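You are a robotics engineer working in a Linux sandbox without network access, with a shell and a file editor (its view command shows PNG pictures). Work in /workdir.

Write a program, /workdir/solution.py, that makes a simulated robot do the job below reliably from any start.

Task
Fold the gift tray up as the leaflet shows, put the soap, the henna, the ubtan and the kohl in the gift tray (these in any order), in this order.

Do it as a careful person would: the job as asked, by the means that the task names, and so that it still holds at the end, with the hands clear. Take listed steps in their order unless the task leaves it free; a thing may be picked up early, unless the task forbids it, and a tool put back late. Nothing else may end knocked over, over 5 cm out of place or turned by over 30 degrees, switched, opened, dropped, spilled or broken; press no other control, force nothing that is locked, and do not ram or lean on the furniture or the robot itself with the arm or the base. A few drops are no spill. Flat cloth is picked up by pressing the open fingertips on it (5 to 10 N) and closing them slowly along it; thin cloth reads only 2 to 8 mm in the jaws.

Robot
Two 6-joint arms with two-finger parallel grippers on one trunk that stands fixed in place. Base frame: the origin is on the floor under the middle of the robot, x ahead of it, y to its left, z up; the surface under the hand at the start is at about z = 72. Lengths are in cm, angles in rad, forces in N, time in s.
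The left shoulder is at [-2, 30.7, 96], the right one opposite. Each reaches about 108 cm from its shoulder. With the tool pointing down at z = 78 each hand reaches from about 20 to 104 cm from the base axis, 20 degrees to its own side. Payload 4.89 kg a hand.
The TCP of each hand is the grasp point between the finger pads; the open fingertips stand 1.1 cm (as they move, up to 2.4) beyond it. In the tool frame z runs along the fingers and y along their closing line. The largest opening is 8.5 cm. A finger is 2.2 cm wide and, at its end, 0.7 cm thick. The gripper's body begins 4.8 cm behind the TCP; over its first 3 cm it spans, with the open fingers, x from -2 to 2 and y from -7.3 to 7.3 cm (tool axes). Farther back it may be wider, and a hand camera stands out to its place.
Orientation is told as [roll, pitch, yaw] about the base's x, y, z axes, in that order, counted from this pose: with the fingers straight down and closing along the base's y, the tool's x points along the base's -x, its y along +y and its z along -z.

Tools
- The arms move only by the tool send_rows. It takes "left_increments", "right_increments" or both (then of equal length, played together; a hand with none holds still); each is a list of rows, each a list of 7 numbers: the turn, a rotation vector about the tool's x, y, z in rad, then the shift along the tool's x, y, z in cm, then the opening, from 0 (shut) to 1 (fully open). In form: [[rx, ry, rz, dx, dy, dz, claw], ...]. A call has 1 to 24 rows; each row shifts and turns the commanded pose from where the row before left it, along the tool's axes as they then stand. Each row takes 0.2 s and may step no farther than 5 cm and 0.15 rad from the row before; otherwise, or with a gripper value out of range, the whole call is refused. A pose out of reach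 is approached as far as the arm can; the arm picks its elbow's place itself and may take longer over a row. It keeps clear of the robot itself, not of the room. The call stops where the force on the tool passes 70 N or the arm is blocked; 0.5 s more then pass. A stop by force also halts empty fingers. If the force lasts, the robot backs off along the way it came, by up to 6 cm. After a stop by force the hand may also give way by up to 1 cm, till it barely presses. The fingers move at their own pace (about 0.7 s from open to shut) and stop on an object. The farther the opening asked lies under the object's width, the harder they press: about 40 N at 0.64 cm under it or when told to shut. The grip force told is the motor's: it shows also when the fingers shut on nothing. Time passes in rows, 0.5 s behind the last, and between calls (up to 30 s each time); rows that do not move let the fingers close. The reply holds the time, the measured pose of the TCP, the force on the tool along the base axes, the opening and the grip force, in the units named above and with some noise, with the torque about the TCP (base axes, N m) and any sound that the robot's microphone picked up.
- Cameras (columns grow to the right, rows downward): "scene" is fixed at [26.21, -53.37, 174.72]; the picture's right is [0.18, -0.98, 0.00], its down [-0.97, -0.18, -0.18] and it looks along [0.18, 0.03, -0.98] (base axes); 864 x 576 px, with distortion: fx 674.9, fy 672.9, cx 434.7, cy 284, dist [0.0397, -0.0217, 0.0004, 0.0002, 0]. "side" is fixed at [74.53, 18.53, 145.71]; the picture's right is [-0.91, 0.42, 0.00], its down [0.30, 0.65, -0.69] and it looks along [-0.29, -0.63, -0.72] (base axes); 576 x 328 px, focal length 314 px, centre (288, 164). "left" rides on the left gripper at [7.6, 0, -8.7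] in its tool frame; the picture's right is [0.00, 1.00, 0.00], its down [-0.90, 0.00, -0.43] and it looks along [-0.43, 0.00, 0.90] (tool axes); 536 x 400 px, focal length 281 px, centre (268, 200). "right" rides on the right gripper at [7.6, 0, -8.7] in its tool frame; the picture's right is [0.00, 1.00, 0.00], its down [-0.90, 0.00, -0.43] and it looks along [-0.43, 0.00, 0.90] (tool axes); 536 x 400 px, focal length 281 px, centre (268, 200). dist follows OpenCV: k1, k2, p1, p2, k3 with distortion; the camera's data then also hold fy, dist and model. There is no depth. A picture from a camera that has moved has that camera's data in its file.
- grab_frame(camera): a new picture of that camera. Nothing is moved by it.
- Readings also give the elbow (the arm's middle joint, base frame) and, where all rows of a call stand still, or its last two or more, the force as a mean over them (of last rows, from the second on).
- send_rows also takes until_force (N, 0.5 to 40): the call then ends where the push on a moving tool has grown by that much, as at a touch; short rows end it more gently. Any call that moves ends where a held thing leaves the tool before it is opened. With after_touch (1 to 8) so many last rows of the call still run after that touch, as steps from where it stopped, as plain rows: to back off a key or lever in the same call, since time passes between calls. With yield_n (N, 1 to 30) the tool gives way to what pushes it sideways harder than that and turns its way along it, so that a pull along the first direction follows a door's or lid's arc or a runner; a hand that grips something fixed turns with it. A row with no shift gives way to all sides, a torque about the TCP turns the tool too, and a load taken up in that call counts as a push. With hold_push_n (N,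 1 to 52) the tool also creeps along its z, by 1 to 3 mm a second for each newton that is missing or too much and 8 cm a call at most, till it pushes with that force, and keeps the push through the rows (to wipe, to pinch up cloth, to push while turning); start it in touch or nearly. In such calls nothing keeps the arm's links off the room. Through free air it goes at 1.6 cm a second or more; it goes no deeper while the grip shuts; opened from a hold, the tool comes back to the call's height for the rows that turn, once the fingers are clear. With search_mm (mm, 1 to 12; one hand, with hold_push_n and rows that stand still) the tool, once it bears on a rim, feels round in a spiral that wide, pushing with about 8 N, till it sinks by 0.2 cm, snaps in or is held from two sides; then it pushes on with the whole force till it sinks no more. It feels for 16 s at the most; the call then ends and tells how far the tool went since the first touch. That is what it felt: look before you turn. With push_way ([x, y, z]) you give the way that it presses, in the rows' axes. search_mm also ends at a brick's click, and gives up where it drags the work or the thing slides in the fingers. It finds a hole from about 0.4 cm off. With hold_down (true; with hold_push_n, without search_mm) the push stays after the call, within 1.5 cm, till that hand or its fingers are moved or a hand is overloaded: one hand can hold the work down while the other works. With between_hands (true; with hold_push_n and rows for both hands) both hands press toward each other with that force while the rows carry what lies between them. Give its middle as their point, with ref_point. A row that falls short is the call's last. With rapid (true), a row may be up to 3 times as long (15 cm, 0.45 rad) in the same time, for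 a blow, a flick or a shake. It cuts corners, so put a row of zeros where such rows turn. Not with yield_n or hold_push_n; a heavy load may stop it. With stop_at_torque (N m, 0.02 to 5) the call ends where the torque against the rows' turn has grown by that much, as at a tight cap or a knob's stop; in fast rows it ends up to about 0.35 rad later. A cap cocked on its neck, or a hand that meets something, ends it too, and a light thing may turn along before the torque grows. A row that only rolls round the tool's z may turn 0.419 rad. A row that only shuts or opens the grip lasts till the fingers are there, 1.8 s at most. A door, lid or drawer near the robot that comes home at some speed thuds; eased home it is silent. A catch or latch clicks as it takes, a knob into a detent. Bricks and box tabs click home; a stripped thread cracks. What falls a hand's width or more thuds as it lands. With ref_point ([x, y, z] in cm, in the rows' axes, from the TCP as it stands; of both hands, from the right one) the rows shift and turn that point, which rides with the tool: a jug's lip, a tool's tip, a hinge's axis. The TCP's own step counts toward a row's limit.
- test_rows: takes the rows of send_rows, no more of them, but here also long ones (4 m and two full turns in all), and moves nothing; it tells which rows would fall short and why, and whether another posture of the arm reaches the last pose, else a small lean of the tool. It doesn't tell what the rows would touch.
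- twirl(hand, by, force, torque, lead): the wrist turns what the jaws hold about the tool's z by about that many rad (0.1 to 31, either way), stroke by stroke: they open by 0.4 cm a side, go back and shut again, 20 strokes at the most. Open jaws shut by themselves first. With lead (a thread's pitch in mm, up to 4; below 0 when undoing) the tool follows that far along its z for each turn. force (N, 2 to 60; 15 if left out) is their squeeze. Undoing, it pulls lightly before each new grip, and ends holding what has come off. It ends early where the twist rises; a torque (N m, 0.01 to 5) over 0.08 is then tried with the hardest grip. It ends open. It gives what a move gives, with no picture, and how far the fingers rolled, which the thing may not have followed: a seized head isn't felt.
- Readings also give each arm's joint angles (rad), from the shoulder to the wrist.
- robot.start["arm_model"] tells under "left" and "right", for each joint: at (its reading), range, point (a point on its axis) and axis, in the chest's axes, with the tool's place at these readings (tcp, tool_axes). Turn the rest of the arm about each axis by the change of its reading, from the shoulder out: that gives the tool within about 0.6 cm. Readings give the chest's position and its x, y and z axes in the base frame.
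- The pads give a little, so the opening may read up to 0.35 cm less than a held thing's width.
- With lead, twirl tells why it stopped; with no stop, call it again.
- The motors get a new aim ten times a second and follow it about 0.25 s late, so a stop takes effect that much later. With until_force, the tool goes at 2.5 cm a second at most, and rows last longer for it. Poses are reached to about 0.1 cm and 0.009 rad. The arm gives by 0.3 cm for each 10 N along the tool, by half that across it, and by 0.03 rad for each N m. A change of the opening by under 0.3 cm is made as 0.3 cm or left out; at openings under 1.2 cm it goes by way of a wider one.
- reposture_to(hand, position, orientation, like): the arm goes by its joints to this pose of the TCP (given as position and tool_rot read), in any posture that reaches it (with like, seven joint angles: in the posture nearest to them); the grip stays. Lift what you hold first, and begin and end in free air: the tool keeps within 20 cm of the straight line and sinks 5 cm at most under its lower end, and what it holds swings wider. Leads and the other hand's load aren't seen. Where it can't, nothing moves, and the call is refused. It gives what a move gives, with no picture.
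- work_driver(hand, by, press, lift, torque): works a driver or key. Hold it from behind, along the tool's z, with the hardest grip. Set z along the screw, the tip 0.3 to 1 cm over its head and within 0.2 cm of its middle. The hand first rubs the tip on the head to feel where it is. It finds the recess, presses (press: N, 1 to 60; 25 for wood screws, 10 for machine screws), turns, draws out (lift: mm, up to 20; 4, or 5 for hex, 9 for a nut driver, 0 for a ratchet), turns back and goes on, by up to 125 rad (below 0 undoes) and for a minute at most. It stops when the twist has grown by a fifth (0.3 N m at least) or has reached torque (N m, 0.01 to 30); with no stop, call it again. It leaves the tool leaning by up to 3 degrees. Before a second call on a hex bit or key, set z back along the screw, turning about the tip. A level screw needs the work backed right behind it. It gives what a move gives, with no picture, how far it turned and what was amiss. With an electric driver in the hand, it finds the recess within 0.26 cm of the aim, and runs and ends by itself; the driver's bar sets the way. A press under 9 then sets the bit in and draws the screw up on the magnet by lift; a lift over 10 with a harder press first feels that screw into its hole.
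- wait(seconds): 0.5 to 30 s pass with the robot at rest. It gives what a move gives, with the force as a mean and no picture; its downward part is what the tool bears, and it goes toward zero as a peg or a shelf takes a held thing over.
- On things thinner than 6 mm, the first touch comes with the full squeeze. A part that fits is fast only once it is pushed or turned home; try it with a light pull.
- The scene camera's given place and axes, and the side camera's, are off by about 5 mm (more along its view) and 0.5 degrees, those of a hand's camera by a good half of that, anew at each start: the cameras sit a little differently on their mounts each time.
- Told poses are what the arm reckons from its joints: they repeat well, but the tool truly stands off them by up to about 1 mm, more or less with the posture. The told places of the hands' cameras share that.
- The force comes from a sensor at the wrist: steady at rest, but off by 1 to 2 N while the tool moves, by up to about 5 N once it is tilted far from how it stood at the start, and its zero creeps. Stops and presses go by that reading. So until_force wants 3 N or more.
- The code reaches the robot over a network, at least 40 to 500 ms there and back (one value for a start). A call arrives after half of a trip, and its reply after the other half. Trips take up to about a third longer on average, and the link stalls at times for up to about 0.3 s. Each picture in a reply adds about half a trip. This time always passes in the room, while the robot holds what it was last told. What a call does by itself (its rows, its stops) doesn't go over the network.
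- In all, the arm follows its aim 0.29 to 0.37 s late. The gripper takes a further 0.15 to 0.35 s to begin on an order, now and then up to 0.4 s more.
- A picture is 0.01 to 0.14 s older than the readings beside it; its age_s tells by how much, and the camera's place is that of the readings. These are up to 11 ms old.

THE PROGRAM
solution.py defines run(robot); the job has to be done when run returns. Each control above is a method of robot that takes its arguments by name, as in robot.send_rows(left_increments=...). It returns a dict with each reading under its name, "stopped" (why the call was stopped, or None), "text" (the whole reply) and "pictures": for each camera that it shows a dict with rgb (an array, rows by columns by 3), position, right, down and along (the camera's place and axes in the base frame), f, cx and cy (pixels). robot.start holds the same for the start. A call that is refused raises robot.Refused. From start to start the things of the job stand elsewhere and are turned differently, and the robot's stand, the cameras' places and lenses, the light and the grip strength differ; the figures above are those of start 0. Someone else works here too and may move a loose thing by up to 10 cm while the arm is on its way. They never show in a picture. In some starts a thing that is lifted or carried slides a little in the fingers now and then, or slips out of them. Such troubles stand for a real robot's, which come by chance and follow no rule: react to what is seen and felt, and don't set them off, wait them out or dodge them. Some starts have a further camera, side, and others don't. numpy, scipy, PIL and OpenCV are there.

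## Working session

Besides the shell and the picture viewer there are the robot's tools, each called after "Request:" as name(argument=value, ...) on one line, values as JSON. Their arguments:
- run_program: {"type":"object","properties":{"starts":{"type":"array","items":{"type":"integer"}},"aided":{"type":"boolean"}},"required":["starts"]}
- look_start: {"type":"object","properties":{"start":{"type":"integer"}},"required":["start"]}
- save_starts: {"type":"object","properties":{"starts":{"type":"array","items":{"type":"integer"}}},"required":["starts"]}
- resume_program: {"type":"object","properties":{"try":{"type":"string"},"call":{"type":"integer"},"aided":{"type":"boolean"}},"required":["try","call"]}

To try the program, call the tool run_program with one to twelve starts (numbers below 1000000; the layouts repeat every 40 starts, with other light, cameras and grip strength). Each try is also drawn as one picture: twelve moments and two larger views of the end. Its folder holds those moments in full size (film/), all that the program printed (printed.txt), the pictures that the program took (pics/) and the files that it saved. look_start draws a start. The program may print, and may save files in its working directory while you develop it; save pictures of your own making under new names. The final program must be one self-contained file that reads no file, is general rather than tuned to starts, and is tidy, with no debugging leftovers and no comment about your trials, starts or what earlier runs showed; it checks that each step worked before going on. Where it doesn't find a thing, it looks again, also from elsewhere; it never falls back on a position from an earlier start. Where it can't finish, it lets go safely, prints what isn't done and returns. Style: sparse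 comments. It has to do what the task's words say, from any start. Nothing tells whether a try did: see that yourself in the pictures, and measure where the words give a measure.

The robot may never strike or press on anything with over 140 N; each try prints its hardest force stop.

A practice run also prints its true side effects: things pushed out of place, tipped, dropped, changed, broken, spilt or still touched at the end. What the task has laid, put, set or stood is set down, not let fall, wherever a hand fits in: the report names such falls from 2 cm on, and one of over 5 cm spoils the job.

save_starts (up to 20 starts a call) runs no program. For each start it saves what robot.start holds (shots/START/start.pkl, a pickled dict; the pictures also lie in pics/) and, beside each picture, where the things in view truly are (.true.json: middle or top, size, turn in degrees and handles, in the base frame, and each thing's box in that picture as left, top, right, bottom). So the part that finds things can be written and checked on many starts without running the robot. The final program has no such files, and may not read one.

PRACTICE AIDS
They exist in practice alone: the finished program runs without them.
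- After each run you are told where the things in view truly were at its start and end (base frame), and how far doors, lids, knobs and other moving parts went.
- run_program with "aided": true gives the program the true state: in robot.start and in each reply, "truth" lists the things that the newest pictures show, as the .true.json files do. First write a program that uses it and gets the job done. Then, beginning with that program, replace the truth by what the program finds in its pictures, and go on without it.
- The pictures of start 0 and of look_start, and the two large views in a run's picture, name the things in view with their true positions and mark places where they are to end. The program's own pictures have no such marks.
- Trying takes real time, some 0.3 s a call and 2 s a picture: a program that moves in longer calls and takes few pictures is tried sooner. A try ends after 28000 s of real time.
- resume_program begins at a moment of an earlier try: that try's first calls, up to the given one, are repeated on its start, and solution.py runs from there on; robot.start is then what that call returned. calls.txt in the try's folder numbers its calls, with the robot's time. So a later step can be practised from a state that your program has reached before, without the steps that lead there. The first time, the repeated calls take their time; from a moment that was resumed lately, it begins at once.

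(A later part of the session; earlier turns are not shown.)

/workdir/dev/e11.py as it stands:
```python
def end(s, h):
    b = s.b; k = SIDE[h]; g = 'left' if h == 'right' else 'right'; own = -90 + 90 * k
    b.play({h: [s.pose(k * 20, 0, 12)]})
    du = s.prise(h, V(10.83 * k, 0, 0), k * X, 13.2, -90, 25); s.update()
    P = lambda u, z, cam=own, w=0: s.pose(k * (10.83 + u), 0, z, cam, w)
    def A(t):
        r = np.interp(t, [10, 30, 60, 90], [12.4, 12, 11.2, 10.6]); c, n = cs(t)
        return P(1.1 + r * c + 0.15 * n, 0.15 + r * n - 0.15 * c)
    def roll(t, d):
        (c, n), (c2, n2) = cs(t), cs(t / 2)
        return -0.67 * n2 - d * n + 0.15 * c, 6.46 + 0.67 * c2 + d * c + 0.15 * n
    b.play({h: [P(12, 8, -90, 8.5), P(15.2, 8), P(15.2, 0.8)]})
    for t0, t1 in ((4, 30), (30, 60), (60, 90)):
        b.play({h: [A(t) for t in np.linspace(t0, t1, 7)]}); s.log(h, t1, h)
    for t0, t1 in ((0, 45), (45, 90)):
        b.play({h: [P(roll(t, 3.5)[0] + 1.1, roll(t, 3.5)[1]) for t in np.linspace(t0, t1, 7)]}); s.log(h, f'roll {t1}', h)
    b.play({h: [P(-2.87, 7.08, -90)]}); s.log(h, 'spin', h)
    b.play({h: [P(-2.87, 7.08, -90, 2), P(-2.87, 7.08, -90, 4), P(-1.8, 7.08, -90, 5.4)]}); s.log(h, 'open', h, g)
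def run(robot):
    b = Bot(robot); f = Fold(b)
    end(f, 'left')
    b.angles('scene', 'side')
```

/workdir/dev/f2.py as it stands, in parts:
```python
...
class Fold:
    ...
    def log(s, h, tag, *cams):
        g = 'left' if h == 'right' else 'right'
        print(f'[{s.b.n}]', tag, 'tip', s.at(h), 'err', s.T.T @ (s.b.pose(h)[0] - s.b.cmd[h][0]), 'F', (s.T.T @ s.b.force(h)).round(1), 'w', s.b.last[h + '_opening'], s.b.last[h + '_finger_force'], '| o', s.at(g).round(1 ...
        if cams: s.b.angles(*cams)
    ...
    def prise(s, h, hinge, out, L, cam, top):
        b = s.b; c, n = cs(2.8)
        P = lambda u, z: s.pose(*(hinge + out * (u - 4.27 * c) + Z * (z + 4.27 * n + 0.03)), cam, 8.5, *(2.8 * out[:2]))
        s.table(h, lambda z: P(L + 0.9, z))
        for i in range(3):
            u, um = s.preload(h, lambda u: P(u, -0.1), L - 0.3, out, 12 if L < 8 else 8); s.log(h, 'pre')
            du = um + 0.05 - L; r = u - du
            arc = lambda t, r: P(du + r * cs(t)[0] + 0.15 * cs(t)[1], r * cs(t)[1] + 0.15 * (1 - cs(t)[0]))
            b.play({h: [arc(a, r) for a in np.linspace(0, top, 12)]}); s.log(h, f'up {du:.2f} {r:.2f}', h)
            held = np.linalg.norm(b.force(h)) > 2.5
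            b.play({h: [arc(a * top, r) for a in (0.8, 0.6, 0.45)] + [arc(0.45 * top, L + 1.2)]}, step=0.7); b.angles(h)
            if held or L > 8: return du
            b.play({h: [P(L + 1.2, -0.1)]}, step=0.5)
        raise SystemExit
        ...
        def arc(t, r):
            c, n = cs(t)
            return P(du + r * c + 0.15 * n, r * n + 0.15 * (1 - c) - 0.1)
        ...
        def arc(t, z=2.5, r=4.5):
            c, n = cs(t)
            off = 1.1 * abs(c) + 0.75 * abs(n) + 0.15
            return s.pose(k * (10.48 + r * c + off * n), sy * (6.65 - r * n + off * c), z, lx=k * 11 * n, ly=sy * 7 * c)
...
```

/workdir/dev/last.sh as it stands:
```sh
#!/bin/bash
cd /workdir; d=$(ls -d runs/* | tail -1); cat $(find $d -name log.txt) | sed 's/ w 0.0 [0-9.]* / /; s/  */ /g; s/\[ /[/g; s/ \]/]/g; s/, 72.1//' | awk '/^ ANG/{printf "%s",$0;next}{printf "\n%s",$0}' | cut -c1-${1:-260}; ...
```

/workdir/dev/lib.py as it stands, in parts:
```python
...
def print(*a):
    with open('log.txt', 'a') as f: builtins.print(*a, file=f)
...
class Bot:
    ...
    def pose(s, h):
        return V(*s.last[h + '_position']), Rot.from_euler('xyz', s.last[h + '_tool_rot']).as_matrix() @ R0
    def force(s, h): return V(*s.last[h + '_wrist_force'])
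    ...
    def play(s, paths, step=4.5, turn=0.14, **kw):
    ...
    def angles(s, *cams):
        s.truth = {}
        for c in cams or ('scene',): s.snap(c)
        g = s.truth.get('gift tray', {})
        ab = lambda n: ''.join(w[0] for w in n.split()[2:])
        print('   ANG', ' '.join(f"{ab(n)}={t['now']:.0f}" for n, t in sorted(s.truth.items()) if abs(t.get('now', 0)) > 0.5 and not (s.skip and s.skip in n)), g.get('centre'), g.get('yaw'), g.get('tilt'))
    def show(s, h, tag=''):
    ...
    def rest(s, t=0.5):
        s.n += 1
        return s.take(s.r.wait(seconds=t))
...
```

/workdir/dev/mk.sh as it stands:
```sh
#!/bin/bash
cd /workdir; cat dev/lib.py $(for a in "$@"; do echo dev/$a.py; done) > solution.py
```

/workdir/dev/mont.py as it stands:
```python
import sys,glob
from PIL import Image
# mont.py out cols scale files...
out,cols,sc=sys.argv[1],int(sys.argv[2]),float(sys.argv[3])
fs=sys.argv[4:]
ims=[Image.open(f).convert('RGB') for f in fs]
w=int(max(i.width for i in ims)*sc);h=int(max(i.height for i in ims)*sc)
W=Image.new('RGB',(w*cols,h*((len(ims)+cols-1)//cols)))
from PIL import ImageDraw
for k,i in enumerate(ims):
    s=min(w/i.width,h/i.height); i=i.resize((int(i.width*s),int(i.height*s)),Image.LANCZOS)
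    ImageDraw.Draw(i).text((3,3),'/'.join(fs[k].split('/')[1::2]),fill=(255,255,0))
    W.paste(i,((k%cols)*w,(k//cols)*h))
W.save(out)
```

Request:
resume_program(try="029_start13", call=85, aided=true)

```text
start 13: the program ran to its end; ended at 232 s after 39 calls; force stops 0; side effects: gift tray is still touched; gift tray left inner is still touched; picture: runs/031_start13/film.png
truly, at the start (base frame, cm): gift tray middle [59.5, -19.4, 72.1], turned -51.0 degrees; soap middle [32.0, 5.9, 73.3], turned -109.0 degrees; gift tray inside top [59.8, -19.1, 72.3], turned -51.0 degrees; henna middle [69.1, -45.8, 73.1], turned -159.0 degrees; ubtan middle [53.8, 25.0, 73.5], turned -159.0 degrees; kohl middle [91.5, -38.4, 73.1], turned 4.0 degrees; gift tray left back ear middle [58.7, -2.8, 72.1], turned to 0.0 degrees (shut 90.0, open 0.0); gift tray left wall top middle [48.6, -5.7, 72.1], turned to 0.0 degrees (shut 90.0, open 0.0); gift tray left inner wall middle [46.5, -3.0, 72.1], turned to 0.0 degrees (shut 90.0, open 0.0); gift tray left outer wall middle [50.8, -8.4, 72.1], turned to 0.0 degrees (shut 90.0, open 0.0); gift tray back wall middle [67.2, -13.3, 72.1], turned to 0.0 degrees (shut 90.0, open 0.0); leaflet middle [86.2, -11.5, 85.3], turned -57.0 degrees; gift tray right front ear middle [60.3, -36.0, 72.1], turned to 0.0 degrees (shut 90.0, open 0.0); gift tray right wall top middle [70.4, -33.1, 72.1], turned to 0.0 degrees (shut 90.0, open 0.0); gift tray right inner wall middle [72.5, -35.7, 72.1], turned to 0.0 degrees (shut 90.0, open 0.0); gift tray right outer wall middle [68.2, -30.3, 72.1], turned to 0.0 degrees (shut 90.0, open 0.0)
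truly, at the end (base frame, cm): gift tray middle [59.2, -19.0, 72.1], turned -52.0 degrees; soap middle [32.0, 5.9, 73.3], turned -109.0 degrees; gift tray inside top [59.5, -18.8, 72.3], turned -52.0 degrees; henna middle [77.1, -54.9, 73.1], turned -159.0 degrees; ubtan middle [53.8, 25.0, 73.5], turned -159.0 degrees; kohl middle [91.5, -38.4, 73.1], turned 4.0 degrees; gift tray left inner wall middle [46.7, -3.2, 75.5], turned to 10.7 degrees (shut 90.0, open 0.0); gift tray left wall top middle [48.4, -5.4, 73.6], turned to 11.4 degrees (shut 90.0, open 0.0); gift tray left outer wall middle [50.5, -8.1, 72.8], turned to 11.9 degrees (shut 90.0, open 0.0); gift tray right front ear middle [62.6, -30.2, 75.6], turned to 82.6 degrees (shut 90.0, open 0.0); gift tray right back ear middle [69.2, -24.9, 75.6], turned to 84.4 degrees (shut 90.0, open 0.0); gift tray front wall middle [53.6, -23.5, 75.3], turned to 80.4 degrees (shut 90.0, open 0.0); gift tray back wall middle [64.8, -14.6, 75.3], turned to 80.9 degrees (shut 90.0, open 0.0); gift tray left front ear middle [49.1, -13.1, 75.6], turned to 82.6 degrees (shut 90.0, open 0.0); gift tray left back ear middle [55.8, -8.0, 75.6], turned to 85.9 degrees (shut 90.0, open 0.0); gift tray right outer wall middle [67.9, -30.0, 72.2], turned to 0.0 degrees (shut 90.0, open 0.0)
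truly, parts that move: gift tray left back ear turns from 90 (shut) to 0 (open) degrees: 0 at the start, 0 to 85.9 on the way, 85.9 at the end; gift tray left wall top turns from 90 (shut) to 0 (open) degrees: 0 at the start, 0 to 11.4 on the way, 11.4 at the end; gift tray left inner wall turns from 90 (shut) to 0 (open) degrees: 0 at the start, 0 to 10.7 on the way, 10.7 at the end; gift tray left outer wall turns from 90 (shut) to 0 (open) degrees: 0 at the start, 0 to 11.9 on the way, 11.9 at the end; gift tray back wall turns from 90 (shut) to 0 (open) degrees: 0 at the start, 0 to 80.9 on the way, 80.9 at the end; gift tray right front ear turns from 90 (shut) to 0 (open) degrees: 0 at the start, 0 to 82.6 on the way, 82.6 at the end; gift tray right wall top turns from 90 (shut) to 0 (open) degrees: 0 at the start, 0 to 0 on the way, -0 at the end; gift tray right inner wall turns from 90 (shut) to 0 (open) degrees: 0 at the start, 0 to 0 on the way, 0 at the end
```

```bash
cd /workdir && dev/last.sh | sed 's/| o [^]]*\] [^]]*\]//'
```

```text
[3] touch tip [-20.7 -0.02 0.18] err [0. 0. 0.] F [-0.6 0.6 0.3] w 8.49 0.0 
z0 -0.05540931649079539
12.728870606222522 13.031794848824939
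[5] pre tip [-19.61 0.04 0.19] err [-0.3 0.04 0.03] F [-12.8 -0.5 3.] w 8.55 2.0  ANG bw=81 fw=80 [59.2, -19.0] -52.0 0
[7] 0.1 tip [-19.61 0.04 0.2] err [-0.3 0.04 -0.15] F [-12.8 -0.6 -0.2] w 8.52 1.9  ANG bw=81 fw=80 [59.2, -19.0] -52.0 0
[10] 0.2 tip [-19.62 0.03 0.3] err [-0.32 0.04 -0.16] F [-12.7 -0.6 -0.6] w 8.55 2.0  ANG bw=81 fw=80 liw=1 lwt=1 [59.2, -19.0] -52.0 0
[13] 0.3 tip [-19.61 0.05 0.43] err [-0.3 0.05 -0.13] F [-12. -0.2 -0.3] w 8.55 2.2  ANG bw=81 fw=80 liw=1 lwt=1 [59.2, -19.0] -52.0 0
[16] 0.5 tip [-19.57 0.05 0.55] err [-0.28 0.05 -0.21] F [-12.2 -0.3 -0.2] w 8.55 1.8  ANG bw=81 fw=80 liw=2 lwt=2 [59.2, -19.0] -52.0 0
[19] 0.8 tip [-19.56 0.05 0.93] err [-0.28 0.05 -0.13] F [-10.8 0.1 0.] w 8.55 2.2  ANG bw=81 fw=80 liw=3 lwt=3 [59.2, -19.0] -52.0 0
[22] 1.2 tip [-19.5 0.04 1.35] err [-0.25 0.05 -0.11] F [-9.6 2.2 0.4] w 8.55 1.4  ANG bw=81 fw=80 liw=5 lwt=5 [59.2, -19.0] -52.0 0
[25] 1.6 tip [-19.44 0.02 1.78] err [-0.23 0.02 -0.08] F [-8. 1.3 0.5] w 8.55 1.9  ANG bw=81 fw=80 liw=6 low=1 lwt=6 [59.2, -19.0] -52.0 0
[28] 2.2 tip [-19.3 0.03 2.38] err [-0.19 0.03 -0.07] F [-6.7 1.6 0.1] w 8.52 1.3  ANG bw=81 fw=80 liw=7 low=3 lwt=7 [59.2, -19.0] -52.0 0
[31] 3 tip [-19.06 0.04 3.23] err [-0.12 0.05 -0.02] F [-6.8 1. 0.4] w 8.52 2.3  ANG bw=81 fw=80 liw=9 low=5 lwt=9 [59.2, -19.0] -52.0 0
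[34] 4 tip [-18.74 0.05 4.21] err [-0.08 0.05 -0.04] F [-5.7 0.3 0.3] w 8.52 2.2  ANG bw=81 fw=80 liw=10 low=8 lwt=10 [59.2, -19.0] -52.0 0
[37] 5 tip [-18.35 0.05 5.16] err [-0.08 0.05 -0.09] F [-4.1 0.8 -0.2] w 8.52 2.3  ANG bw=81 fw=80 liw=11 low=12 lwt=11 [59.2, -19.0] -52.0 0
```

```bash
cd /workdir && python - <<'EOF'
s=open('/workdir/dev/f2.py').read()
s=s.replace("12 if L < 8 else 8","12").replace("[arc(a, r) for a in np.linspace(0, top, 12)]","[arc(a, r - (0.45 * a / top if L > 8 else 0)) for a in np.linspace(0, 1, 14) ** 1.5 * top]")
open('/workdir/dev/f2.py','w').write(s)
s=open('/workdir/dev/lib.py').read()
s=s.replace("and not (s.skip and s.skip in n))","and not (s.skip and s.skip in n))")
open('/workdir/dev/lib.py','w').write(s)
EOF
sed -i "s/b = Bot(robot); f = Fold(b)/b = Bot(robot); f = Fold(b); b.skip = 'right'/" dev/e11.py; dev/mk.sh f2 e11
```

```text
(no output)
```

Request:
resume_program(try="029_start13", call=85, aided=true)

```text
start 13: the program ran to its end; ended at 241 s after 27 calls; force stops 0; side effects: gift tray is still touched; picture: runs/032_start13/film.png
truly, at the start (base frame, cm): gift tray middle [59.5, -19.4, 72.1], turned -51.0 degrees; soap middle [32.0, 5.9, 73.3], turned -109.0 degrees; gift tray inside top [59.8, -19.1, 72.3], turned -51.0 degrees; henna middle [69.1, -45.8, 73.1], turned -159.0 degrees; ubtan middle [53.8, 25.0, 73.5], turned -159.0 degrees; kohl middle [91.5, -38.4, 73.1], turned 4.0 degrees; gift tray left back ear middle [58.7, -2.8, 72.1], turned to 0.0 degrees (shut 90.0, open 0.0); gift tray left wall top middle [48.6, -5.7, 72.1], turned to 0.0 degrees (shut 90.0, open 0.0); gift tray left inner wall middle [46.5, -3.0, 72.1], turned to 0.0 degrees (shut 90.0, open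 0.0); gift tray left outer wall middle [50.8, -8.4, 72.1], turned to 0.0 degrees (shut 90.0, open 0.0); gift tray back wall middle [67.2, -13.3, 72.1], turned to 0.0 degrees (shut 90.0, open 0.0); leaflet middle [86.2, -11.5, 85.3], turned -57.0 degrees; gift tray right front ear middle [60.3, -36.0, 72.1], turned to 0.0 degrees (shut 90.0, open 0.0); gift tray right wall top middle [70.4, -33.1, 72.1], turned to 0.0 degrees (shut 90.0, open 0.0); gift tray right inner wall middle [72.5, -35.7, 72.1], turned to 0.0 degrees (shut 90.0, open 0.0); gift tray right outer wall middle [68.2, -30.3, 72.1], turned to 0.0 degrees (shut 90.0, open 0.0)
truly, at the end (base frame, cm): gift tray middle [59.2, -19.0, 72.1], turned -52.0 degrees; soap middle [32.0, 5.9, 73.3], turned -109.0 degrees; gift tray inside top [59.5, -18.8, 72.3], turned -52.0 degrees; henna middle [77.1, -54.9, 73.1], turned -159.0 degrees; ubtan middle [53.8, 25.0, 73.5], turned -159.0 degrees; kohl middle [91.5, -38.4, 73.1], turned 4.0 degrees; gift tray left back ear middle [55.8, -8.0, 75.6], turned to 85.9 degrees (shut 90.0, open 0.0); gift tray left front ear middle [49.1, -13.1, 75.6], turned to 82.6 degrees (shut 90.0, open 0.0); gift tray right front ear middle [62.6, -30.1, 75.6], turned to 82.6 degrees (shut 90.0, open 0.0); gift tray right back ear middle [69.2, -24.8, 75.6], turned to 84.4 degrees (shut 90.0, open 0.0); gift tray front wall middle [53.6, -23.5, 75.3], turned to 80.4 degrees (shut 90.0, open 0.0); gift tray back wall middle [64.8, -14.6, 75.3], turned to 80.9 degrees (shut 90.0, open 0.0); gift tray right outer wall middle [67.9, -30.0, 72.2], turned to 0.0 degrees (shut 90.0, open 0.0); gift tray left outer wall middle [50.5, -8.0, 72.2], turned to 0.0 degrees (shut 90.0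, open 0.0); gift tray left wall top middle [48.3, -5.3, 72.2], turned to 8.0 degrees (shut 90.0, open 0.0); gift tray right wall top middle [70.0, -32.7, 72.2], turned to -0.0 degrees (shut 90.0, open 0.0)
truly, parts that move: gift tray left back ear turns from 90 (shut) to 0 (open) degrees: 0 at the start, 0 to 85.9 on the way, 85.9 at the end; gift tray left wall top turns from 90 (shut) to 0 (open) degrees: 0 at the start, 0 to 19.7 on the way, 8 at the end; gift tray left inner wall turns from 90 (shut) to 0 (open) degrees: 0 at the start, -1.5 to 14.9 on the way, -1.5 at the end; gift tray left outer wall turns from 90 (shut) to 0 (open) degrees: 0 at the start, 0 to 7.8 on the way, 0 at the end; gift tray back wall turns from 90 (shut) to 0 (open) degrees: 0 at the start, 0 to 80.9 on the way, 80.9 at the end; gift tray right front ear turns from 90 (shut) to 0 (open) degrees: 0 at the start, 0 to 82.6 on the way, 82.6 at the end; gift tray right wall top turns from 90 (shut) to 0 (open) degrees: 0 at the start, 0 to 0 on the way, -0 at the end; gift tray right inner wall turns from 90 (shut) to 0 (open) degrees: 0 at the start, 0 to 0 on the way, 0 at the end
```

```bash
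cd /workdir && dev/last.sh | sed 's/| o [^]]*\] [^]]*\]//'; d=$(ls -d runs/* | tail -1); python dev/mont.py pics/m.png 3 0.8 $(ls $d/pics/*left.png | tail -5) $(ls $d/pics/*right.png | tail -1)
```

```text
[3] touch tip [-20.64 -0.01 0.17] err [0. 0. 0.] F [0.2 0.6 1.6] w 8.49 0.2 
z0 -0.0654093164907863
[5] pre tip [-19.61 0.01 0.23] err [-0.35 0.01 0.07] F [-11.5 2.6 3.8] w 8.55 2.0 
[6] up -0.11 12.80 tip [-17.89 0.04 5.49] err [-0.17 0.04 0.] F [-4.9 1.7 1.] w 8.52 2.1  ANG bw=81 fw=80 lbe=86 lfe=83 liw=15 low=8 lwt=20 [59.2, -19.0] -52.0 0 ANG bw=81 fw=80 lbe=86 lfe=83 liw=1 lwt=6 [59.2, -19.0] -52.0 0
[11] 30 tip [-22.44 -0.03 5.99] err [-0.06 -0.03 -0.03] F [-0.5 0.7 -0.8]  ANG bw=81 fw=80 lfe=83 liw=-2 lwt=8 [59.2, -19.0] -52.0 0
[13] 60 tip [-17.7 -0.04 9.73] err [-0.06 -0.05 -0.04] F [-0.8 0.3 -0.6]  ANG bw=81 fw=80 lbe=86 lfe=83 liw=-2 lwt=8 [59.2, -19.0] -52.0 0
[15] 90 tip [-12.15 -0.05 10.77] err [-0.09 -0.05 0.02] F [-1. -0.1 -0.1]  ANG bw=81 fw=80 lbe=86 lfe=83 lwt=8 [59.2, -19.0] -52.0 0
[17] roll 45 tip [-9.42 0.01 9.67] err [-0.12 0. 0.01] F [-0.6 0.2 -0.2]  ANG bw=81 fw=80 lbe=86 lfe=83 lwt=8 [59.2, -19.0] -52.0 0
[19] roll 90 tip [-8.02 0.03 7.19] err [-0.08 0.03 0.11] F [-0.5 0.4 0.3]  ANG bw=81 fw=80 lbe=86 lfe=83 lwt=8 [59.2, -19.0] -52.0 0
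[21] spin tip [-8.03 -0.03 7.16] err [-0.08 -0.04 0.08] F [-0.4 0.2 -0.4]  ANG bw=81 fw=80 lbe=86 lfe=83 lwt=8 [59.2, -19.0] -52.0 0
[23] open tip [-9.06 0.01 7.13] err [-0.05 -0. 0.03] F [-0.6 0.4 0.] w 5.49 0.1  ANG bw=81 fw=80 lbe=86 lfe=83 lwt=8 [59.2, -19.0] -52.0 0 ANG bw=81 fw=80 lbe=86 lfe=83 lwt=8 [59.2, -19.0] -52.0 0
```

View /workdir/pics/m.png

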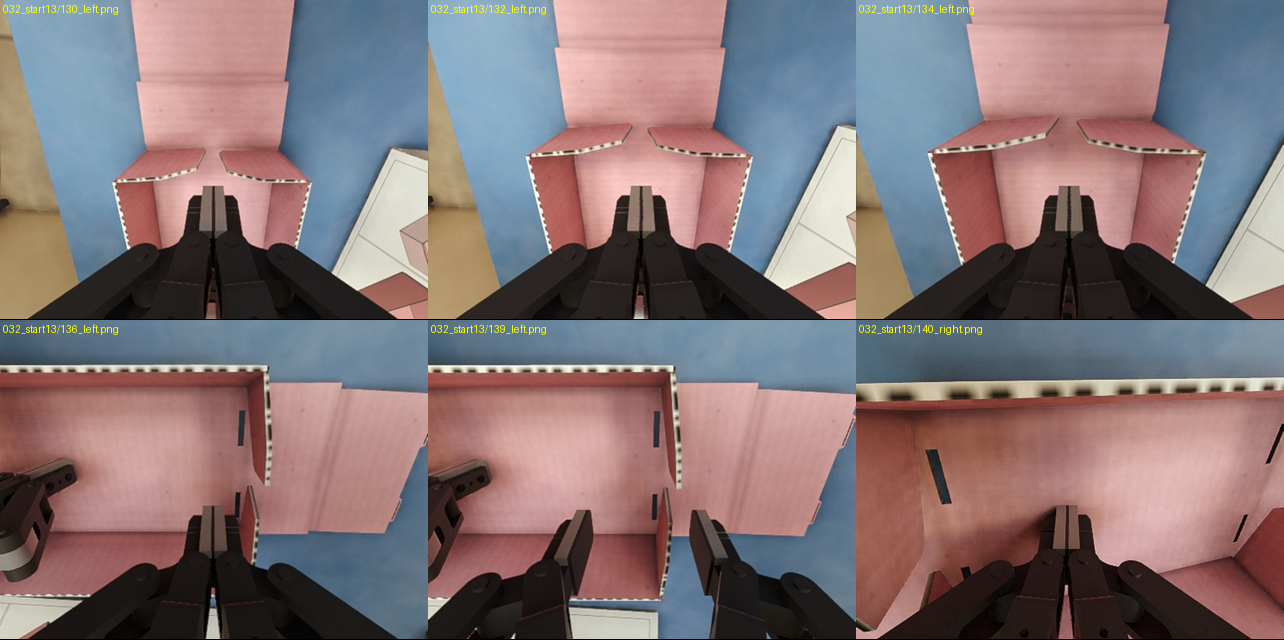

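```bash
cd /workdir && python - <<'EOF'
s=open('/workdir/dev/f2.py').read()
s=s.replace("            held = np.linalg.norm(b.force(h)) > 2.5\n            b.play({h: [arc(a * top, r) for a in (0.8, 0.6, 0.45)]","            held = np.linalg.norm(b.force(h)) > 2.5; b.rest(3)\n            b.play({h: [arc(a * top, r - (0.3 * a if L > 8 else 0)) for a in (0.8, 0.6, 0.45)]")
open('/workdir/dev/f2.py','w').write(s)
EOF
sed -i "s/P(15.2, 0.8)/P(15.2, 0.3)/; s/((4, 30), /((1, 30), /; s/np.interp(t, \[10, 30, 60, 90\], \[12.4,/np.interp(t, [0, 30, 60, 90], [12.5,/" dev/e11.py; dev/mk.sh f2 e11
```

```text
(no output)
```

Request:
resume_program(try="029_start13", call=85, aided=true)

```text
start 13: the program ran to its end; ended at 244 s after 28 calls; force stops 0; side effects: gift tray is still touched; gift tray left inner is still touched; picture: runs/033_start13/film.png
truly, at the start (base frame, cm): gift tray middle [59.5, -19.4, 72.1], turned -51.0 degrees; soap middle [32.0, 5.9, 73.3], turned -109.0 degrees; gift tray inside top [59.8, -19.1, 72.3], turned -51.0 degrees; henna middle [69.1, -45.8, 73.1], turned -159.0 degrees; ubtan middle [53.8, 25.0, 73.5], turned -159.0 degrees; kohl middle [91.5, -38.4, 73.1], turned 4.0 degrees; gift tray left back ear middle [58.7, -2.8, 72.1], turned to 0.0 degrees (shut 90.0, open 0.0); gift tray left wall top middle [48.6, -5.7, 72.1], turned to 0.0 degrees (shut 90.0, open 0.0); gift tray left inner wall middle [46.5, -3.0, 72.1], turned to 0.0 degrees (shut 90.0, open 0.0); gift tray left outer wall middle [50.8, -8.4, 72.1], turned to 0.0 degrees (shut 90.0, open 0.0); gift tray back wall middle [67.2, -13.3, 72.1], turned to 0.0 degrees (shut 90.0, open 0.0); leaflet middle [86.2, -11.5, 85.3], turned -57.0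 degrees; gift tray right front ear middle [60.3, -36.0, 72.1], turned to 0.0 degrees (shut 90.0, open 0.0); gift tray right wall top middle [70.4, -33.1, 72.1], turned to 0.0 degrees (shut 90.0, open 0.0); gift tray right inner wall middle [72.5, -35.7, 72.1], turned to 0.0 degrees (shut 90.0, open 0.0); gift tray right outer wall middle [68.2, -30.3, 72.1], turned to 0.0 degrees (shut 90.0, open 0.0)
truly, at the end (base frame, cm): gift tray middle [59.2, -19.0, 72.1], turned -52.0 degrees; soap middle [32.0, 5.9, 73.3], turned -109.0 degrees; gift tray inside top [59.5, -18.8, 72.3], turned -52.0 degrees; henna middle [77.1, -54.9, 73.1], turned -159.0 degrees; ubtan middle [53.8, 25.0, 73.5], turned -159.0 degrees; kohl middle [91.5, -38.4, 73.1], turned 4.0 degrees; gift tray left inner wall middle [54.4, -12.9, 78.8], turned to 14.2 degrees (shut 90.0, open 0.0); gift tray left wall top middle [52.2, -10.2, 78.5], turned to 78.2 degrees (shut 90.0, open 0.0); gift tray left outer wall middle [52.2, -10.2, 75.3], turned to 83.6 degrees (shut 90.0, open 0.0); gift tray left back ear middle [55.9, -8.1, 75.6], turned to 88.3 degrees (shut 90.0, open 0.0); gift tray left front ear middle [49.4, -13.3, 75.6], turned to 88.3 degrees (shut 90.0, open 0.0); gift tray right front ear middle [62.7, -30.1, 75.6], turned to 82.6 degrees (shut 90.0, open 0.0); gift tray right back ear middle [69.1, -24.9, 75.6], turned to 84.4 degrees (shut 90.0, open 0.0); gift tray front wall middle [53.6, -23.4, 75.3], turned to 81.3 degrees (shut 90.0, open 0.0); gift tray back wall middle [64.8, -14.6, 75.3], turned to 81.7 degrees (shut 90.0, open 0.0); gift tray right outer wall middle [67.9, -30.0, 72.2], turned to 0.0 degrees (shut 90.0, open 0.0)
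truly, parts that move: gift tray left back ear turns from 90 (shut) to 0 (open) degrees: 0 at the start, 0 to 97.3 on the way, 88.3 at the end; gift tray left wall top turns from 90 (shut) to 0 (open) degrees: 0 at the start, 0 to 78.2 on the way, 78.2 at the end; gift tray left inner wall turns from 90 (shut) to 0 (open) degrees: 0 at the start, 0 to 16.6 on the way, 14.2 at the end; gift tray left outer wall turns from 90 (shut) to 0 (open) degrees: 0 at the start, 0 to 91.4 on the way, 83.6 at the end; gift tray back wall turns from 90 (shut) to 0 (open) degrees: 0 at the start, 0 to 81.7 on the way, 81.7 at the end; gift tray right front ear turns from 90 (shut) to 0 (open) degrees: 0 at the start, 0 to 82.6 on the way, 82.6 at the end; gift tray right wall top turns from 90 (shut) to 0 (open) degrees: 0 at the start, 0 to 0 on the way, -0 at the end; gift tray right inner wall turns from 90 (shut) to 0 (open) degrees: 0 at the start, 0 to 0 on the way, 0 at the end
```

```bash
cd /workdir && dev/last.sh | sed 's/| o [^]]*\] [^]]*\]//'; d=$(ls -d runs/* | tail -1); python dev/mont.py pics/m.png 3 0.7 $(ls $d/pics/*left.png | tail -6)
```

```text
[3] touch tip [-20.63 -0.01 0.17] err [0. 0. 0.] F [0.1 0.3 0.4] w 8.49 0.1 
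z0 -0.0654093164907863
[5] pre tip [-19.63 0.05 0.16] err [-0.41 0.05 0.] F [-12. 1.9 3.2] w 8.55 2.2 
[6] up -0.10 12.74 tip [-17.85 0.08 5.39] err [-0.18 0.08 -0.07] F [-4.7 -0.1 0.9] w 8.52 1.9  ANG bw=81 fw=80 lbe=86 lfe=83 liw=15 low=6 lwt=22 [59.2, -19.0] -52.0 0 ANG bw=81 fw=80 lbe=86 lfe=83 liw=3 low=1 lwt=9 [59.2, -19.0] -
[12] 30 tip [-22.48 -0.02 6.] err [-0.08 -0.03 -0.02] F [-2.5 0.3 -0.6]  ANG bw=81 fw=80 lfe=83 liw=12 low=19 lwt=19 [59.2, -19.0] -52.0 0
[14] 60 tip [-17.74 0.03 9.75] err [-0.08 0.02 -0.02] F [-2.1 0.4 0.]  ANG bw=81 fw=80 lbe=86 lfe=83 liw=14 low=44 lwt=23 [59.2, -19.0] -52.0 0
[16] 90 tip [-12.12 0.01 10.77] err [-0.05 0. 0.02] F [-1.4 0.1 0.6]  ANG bw=81 fw=80 lbe=87 lfe=87 liw=10 low=78 lwt=18 [59.2, -19.0] -52.0 0
[18] roll 45 tip [-9.32 0.01 9.68] err [-0.02 -0. 0.02] F [-2.1 0.6 2.5]  ANG bw=81 fw=80 lbe=97 lfe=97 liw=14 low=91 lwt=26 [59.2, -19.0] -52.0 0
[20] roll 90 tip [-7.94 0.01 7.21] err [0.01 0.01 0.13] F [-0.1 -0.1 3.2]  ANG bw=81 fw=81 lbe=95 lfe=96 liw=17 low=91 lwt=66 [59.2, -19.0] -52.0 0
[22] spin tip [-7.95 0.04 7.08] err [0.01 0.03 0.] F [-0.6 -0. 2.1]  ANG bw=82 fw=81 lbe=89 lfe=91 liw=13 low=86 lwt=74 [59.2, -19.0] -52.0 0
[24] open tip [-9.03 0.01 7.1] err [-0. -0.01 0.] F [0.2 -0. 1.4] w 5.49 0.4  ANG bw=82 fw=81 lbe=88 lfe=88 liw=14 low=84 lwt=78 [59.2, -19.0] -52.0 0 ANG bw=82 fw=81 lbe=88 lfe=88 liw=14 low=84 lwt=78 [59.2, -19.0] -52.0 0
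```

View /workdir/pics/m.png

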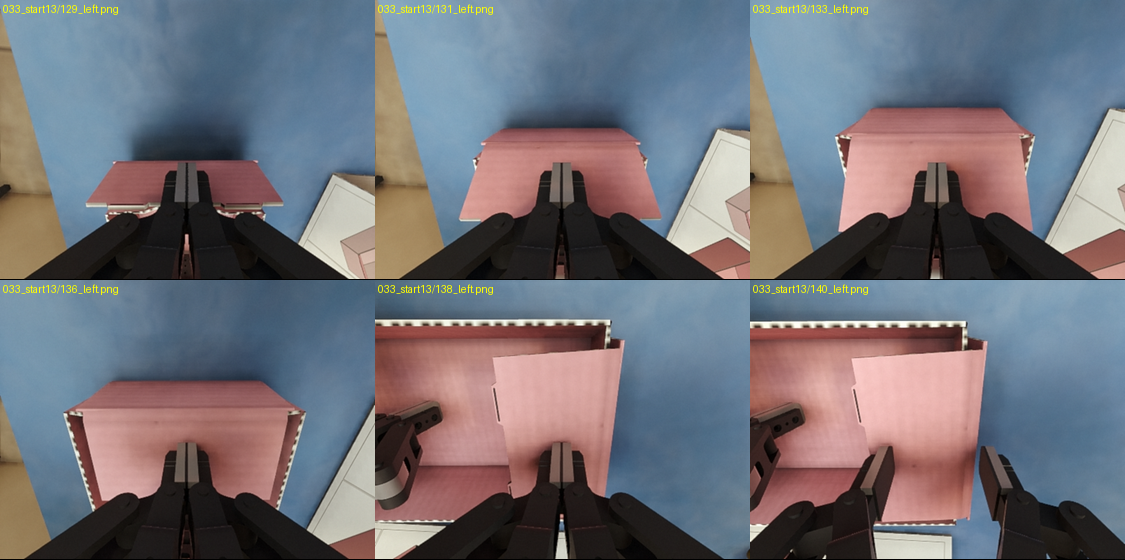

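```bash
cd /workdir && tail -6 runs/033_start13/calls.txt; cat > dev/e12.py <<'EOF'
def run(robot):
    b = Bot(robot); s = Fold(b); b.skip = 'right'; h = 'left'; k = -1; s.z0 = -0.06
    P = lambda u, z, w: s.pose(k * (10.83 + u - w / 2), 0, z, -90, w)
    for u, z, w in ((0.9, 6, 5.5), (0.3, 5.5, 5), (0.2, 4.5, 4.4), (0.2, 3.6, 3.6), (0.2, 3, 2.8), (0.2, 2.6, 2.0), (0.2, 2.4, 1.4), (0.15, 2.4, 0.8)):
        r = b.play({h: [P(u, z, w)] * 3}); s.log(h, f'{z} {w}', h)
        if 'sound' in r['text'] or 'click' in r['text']: print(r['text'][-300:])
    b.angles('right')
    b.play({h: [P(1.5, 2.4, 3.6)] * 4}); s.log(h, 'open', h)
    b.play({h: [P(1.5, 10, 3.6)] * 4}); s.log(h, 'up', h, 'right')
EOF
dev/mk.sh f2 e12
```

```text
108 240.6 s grab_frame
109 242.6 s send_rows
110 242.8 s grab_frame
111 243.2 s grab_frame
112 243.7 s grab_frame
113 244.1 s grab_frame
```

Request:
resume_program(try="033_start13", call=109, aided=true)

```text
start 13: the program ran to its end; ended at 264 s after 22 calls; force stops 0; side effects: gift tray is still touched; picture: runs/034_start13/film.png
truly, at the start (base frame, cm): gift tray middle [59.5, -19.4, 72.1], turned -51.0 degrees; soap middle [32.0, 5.9, 73.3], turned -109.0 degrees; gift tray inside top [59.8, -19.1, 72.3], turned -51.0 degrees; henna middle [69.1, -45.8, 73.1], turned -159.0 degrees; ubtan middle [53.8, 25.0, 73.5], turned -159.0 degrees; kohl middle [91.5, -38.4, 73.1], turned 4.0 degrees; gift tray left back ear middle [58.7, -2.8, 72.1], turned to 0.0 degrees (shut 90.0, open 0.0); gift tray left wall top middle [48.6, -5.7, 72.1], turned to 0.0 degrees (shut 90.0, open 0.0); gift tray left inner wall middle [46.5, -3.0, 72.1], turned to 0.0 degrees (shut 90.0, open 0.0); gift tray left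 outer wall middle [50.8, -8.4, 72.1], turned to 0.0 degrees (shut 90.0, open 0.0); gift tray back wall middle [67.2, -13.3, 72.1], turned to 0.0 degrees (shut 90.0, open 0.0); leaflet middle [86.2, -11.5, 85.3], turned -57.0 degrees; gift tray right front ear middle [60.3, -36.0, 72.1], turned to 0.0 degrees (shut 90.0, open 0.0); gift tray right wall top middle [70.4, -33.1, 72.1], turned to 0.0 degrees (shut 90.0, open 0.0); gift tray right inner wall middle [72.5, -35.7, 72.1], turned to 0.0 degrees (shut 90.0, open 0.0); gift tray right outer wall middle [68.2, -30.3, 72.1], turned to 0.0 degrees (shut 90.0, open 0.0)
truly, at the end (base frame, cm): gift tray middle [59.2, -19.0, 72.1], turned -52.0 degrees; soap middle [32.0, 5.9, 73.3], turned -109.0 degrees; gift tray inside top [59.5, -18.8, 72.3], turned -52.0 degrees; henna middle [77.1, -54.9, 73.1], turned -159.0 degrees; ubtan middle [53.8, 25.0, 73.5], turned -159.0 degrees; kohl middle [91.5, -38.4, 73.1], turned 4.0 degrees; gift tray left wall top middle [52.7, -10.8, 78.6], turned to 69.3 degrees (shut 90.0, open 0.0); gift tray right front ear middle [62.8, -30.0, 75.5], turned to 82.6 degrees (shut 90.0, open 0.0); gift tray right back ear middle [69.0, -25.0, 75.5], turned to 84.4 degrees (shut 90.0, open 0.0); gift tray front wall middle [53.7, -23.3, 75.3], turned to 83.8 degrees (shut 90.0, open 0.0); gift tray back wall middle [64.7, -14.7, 75.3], turned to 83.8 degrees (shut 90.0, open 0.0); gift tray left inner wall middle [52.9, -11.1, 75.6], turned to 109.4 degrees (shut 90.0, open 0.0); gift tray left outer wall middle [52.5, -10.5, 75.3], turned to 89.9 degrees (shut 90.0, open 0.0); gift tray right outer wall middle [67.9, -30.0, 72.2], turned to 0.0 degrees (shut 90.0, open 0.0); gift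 tray left back ear middle [55.8, -8.3, 75.5], turned to 89.6 degrees (shut 90.0, open 0.0); gift tray left front ear middle [49.5, -13.2, 75.5], turned to 89.6 degrees (shut 90.0, open 0.0)
truly, parts that move: gift tray left back ear turns from 90 (shut) to 0 (open) degrees: 0 at the start, 0 to 97.3 on the way, 89.6 at the end; gift tray left wall top turns from 90 (shut) to 0 (open) degrees: 0 at the start, 0 to 80.4 on the way, 69.3 at the end; gift tray left inner wall turns from 90 (shut) to 0 (open) degrees: 0 at the start, 0 to 110.2 on the way, 109.4 at the end; gift tray left outer wall turns from 90 (shut) to 0 (open) degrees: 0 at the start, 0 to 91.4 on the way, 89.9 at the end; gift tray back wall turns from 90 (shut) to 0 (open) degrees: 0 at the start, 0 to 83.9 on the way, 83.8 at the end; gift tray right front ear turns from 90 (shut) to 0 (open) degrees: 0 at the start, 0 to 82.6 on the way, 82.6 at the end; gift tray right wall top turns from 90 (shut) to 0 (open) degrees: 0 at the start, 0 to 0 on the way, -0 at the end; gift tray right inner wall turns from 90 (shut) to 0 (open) degrees: 0 at the start, 0 to 0 on the way, 0 at the end
```

```bash
cd /workdir && dev/last.sh | sed 's/| o [^]]*\] [^]]*\]//'; d=$(ls -d runs/* | tail -1); python dev/mont.py pics/m.png 3 0.7 $(ls $d/pics/*.png | tail -9)
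```

```text
[1] 6 5.5 tip [-8.96 0.02 6.11] err [0.01 0.03 0.11] F [0.6 0.9 2.8] w 5.49 1.2  ANG bw=82 fw=82 lbe=88 lfe=89 liw=30 low=84 lwt=74 [59.2, -19.0] -52.0 0
[3] 5.5 5 tip [-8.63 0.03 5.58] err [0. 0.04 0.07] F [-1. 1.3 1.9] w 5.01 1.1  ANG bw=82 fw=82 lbe=92 lfe=92 liw=32 low=89 lwt=75 [59.2, -19.0] -52.0 0
[5] 4.5 4.4 tip [-8.8 -0.03 4.6] err [0.02 -0.02 0.09] F [-0.3 -0.4 2.9] w 4.47 0.5  ANG bw=83 fw=83 lbe=94 lfe=94 liw=44 low=90 lwt=75 [59.2, -19.0] -52.0 0
[7] 3.6 3.6 tip [-9.29 0.01 3.67] err [-0.07 0.02 0.06] F [-0.3 -1.7 1.9] w 3.63 1.3  ANG bw=83 fw=83 lbe=91 lfe=91 liw=61 low=89 lwt=77 [59.2, -19.0] -52.0 0
[9] 3 2.8 tip [-9.61 0.05 3.04] err [0.02 0.06 0.04] F [-1.9 1.3 3.2] w 2.85 1.3  ANG bw=84 fw=84 lbe=91 lfe=91 liw=72 low=89 lwt=79 [59.2, -19.0] -52.0 0
[11] 2.6 2.0 tip [-10.11 0.01 2.66] err [-0.08 0.02 0.07] F [-0.1 0.8 2.7] w 1.89 2.2  ANG bw=84 fw=84 lbe=90 lfe=90 liw=86 low=89 lwt=80 [59.2, -19.0] -52.0 0
[13] 2.4 1.4 tip [-10.23 -0. 2.61] err [0.07 0.01 0.2] F [1.6 0.4 5.3] w 1.65 13.4  ANG bw=84 fw=84 lbe=90 lfe=90 liw=92 low=89 lwt=78 [59.2, -19.0] -52.0 0
[15] 2.4 0.8 tip [-10.55 -0.01 2.61] err [0.03 0. 0.21] F [0.1 1.4 4.8] w 0.93 7.2  ANG bw=84 fw=84 lbe=90 lfe=90 liw=110 low=90 lwt=70 [59.2, -19.0] -52.0 0 ANG bw=84 fw=84 lbe=90 lfe=90 liw=110 low=90 lwt=70 [59.2, -19.0] -52.0 
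[18] open tip [-10.58 -0.03 2.33] err [-0.06 -0.02 -0.07] F [-0.4 0. -0.4] w 3.6 0.0  ANG bw=84 fw=84 lbe=90 lfe=90 liw=109 low=90 lwt=69 [59.2, -19.0] -52.0 0
[20] up tip [-10.54 0.05 9.97] err [-0.01 0.07 -0.03] F [-0.6 0.2 -0.2] w 3.6 0.0  ANG bw=84 fw=84 lbe=90 lfe=90 liw=109 low=90 lwt=69 [59.2, -19.0] -52.0 0
```

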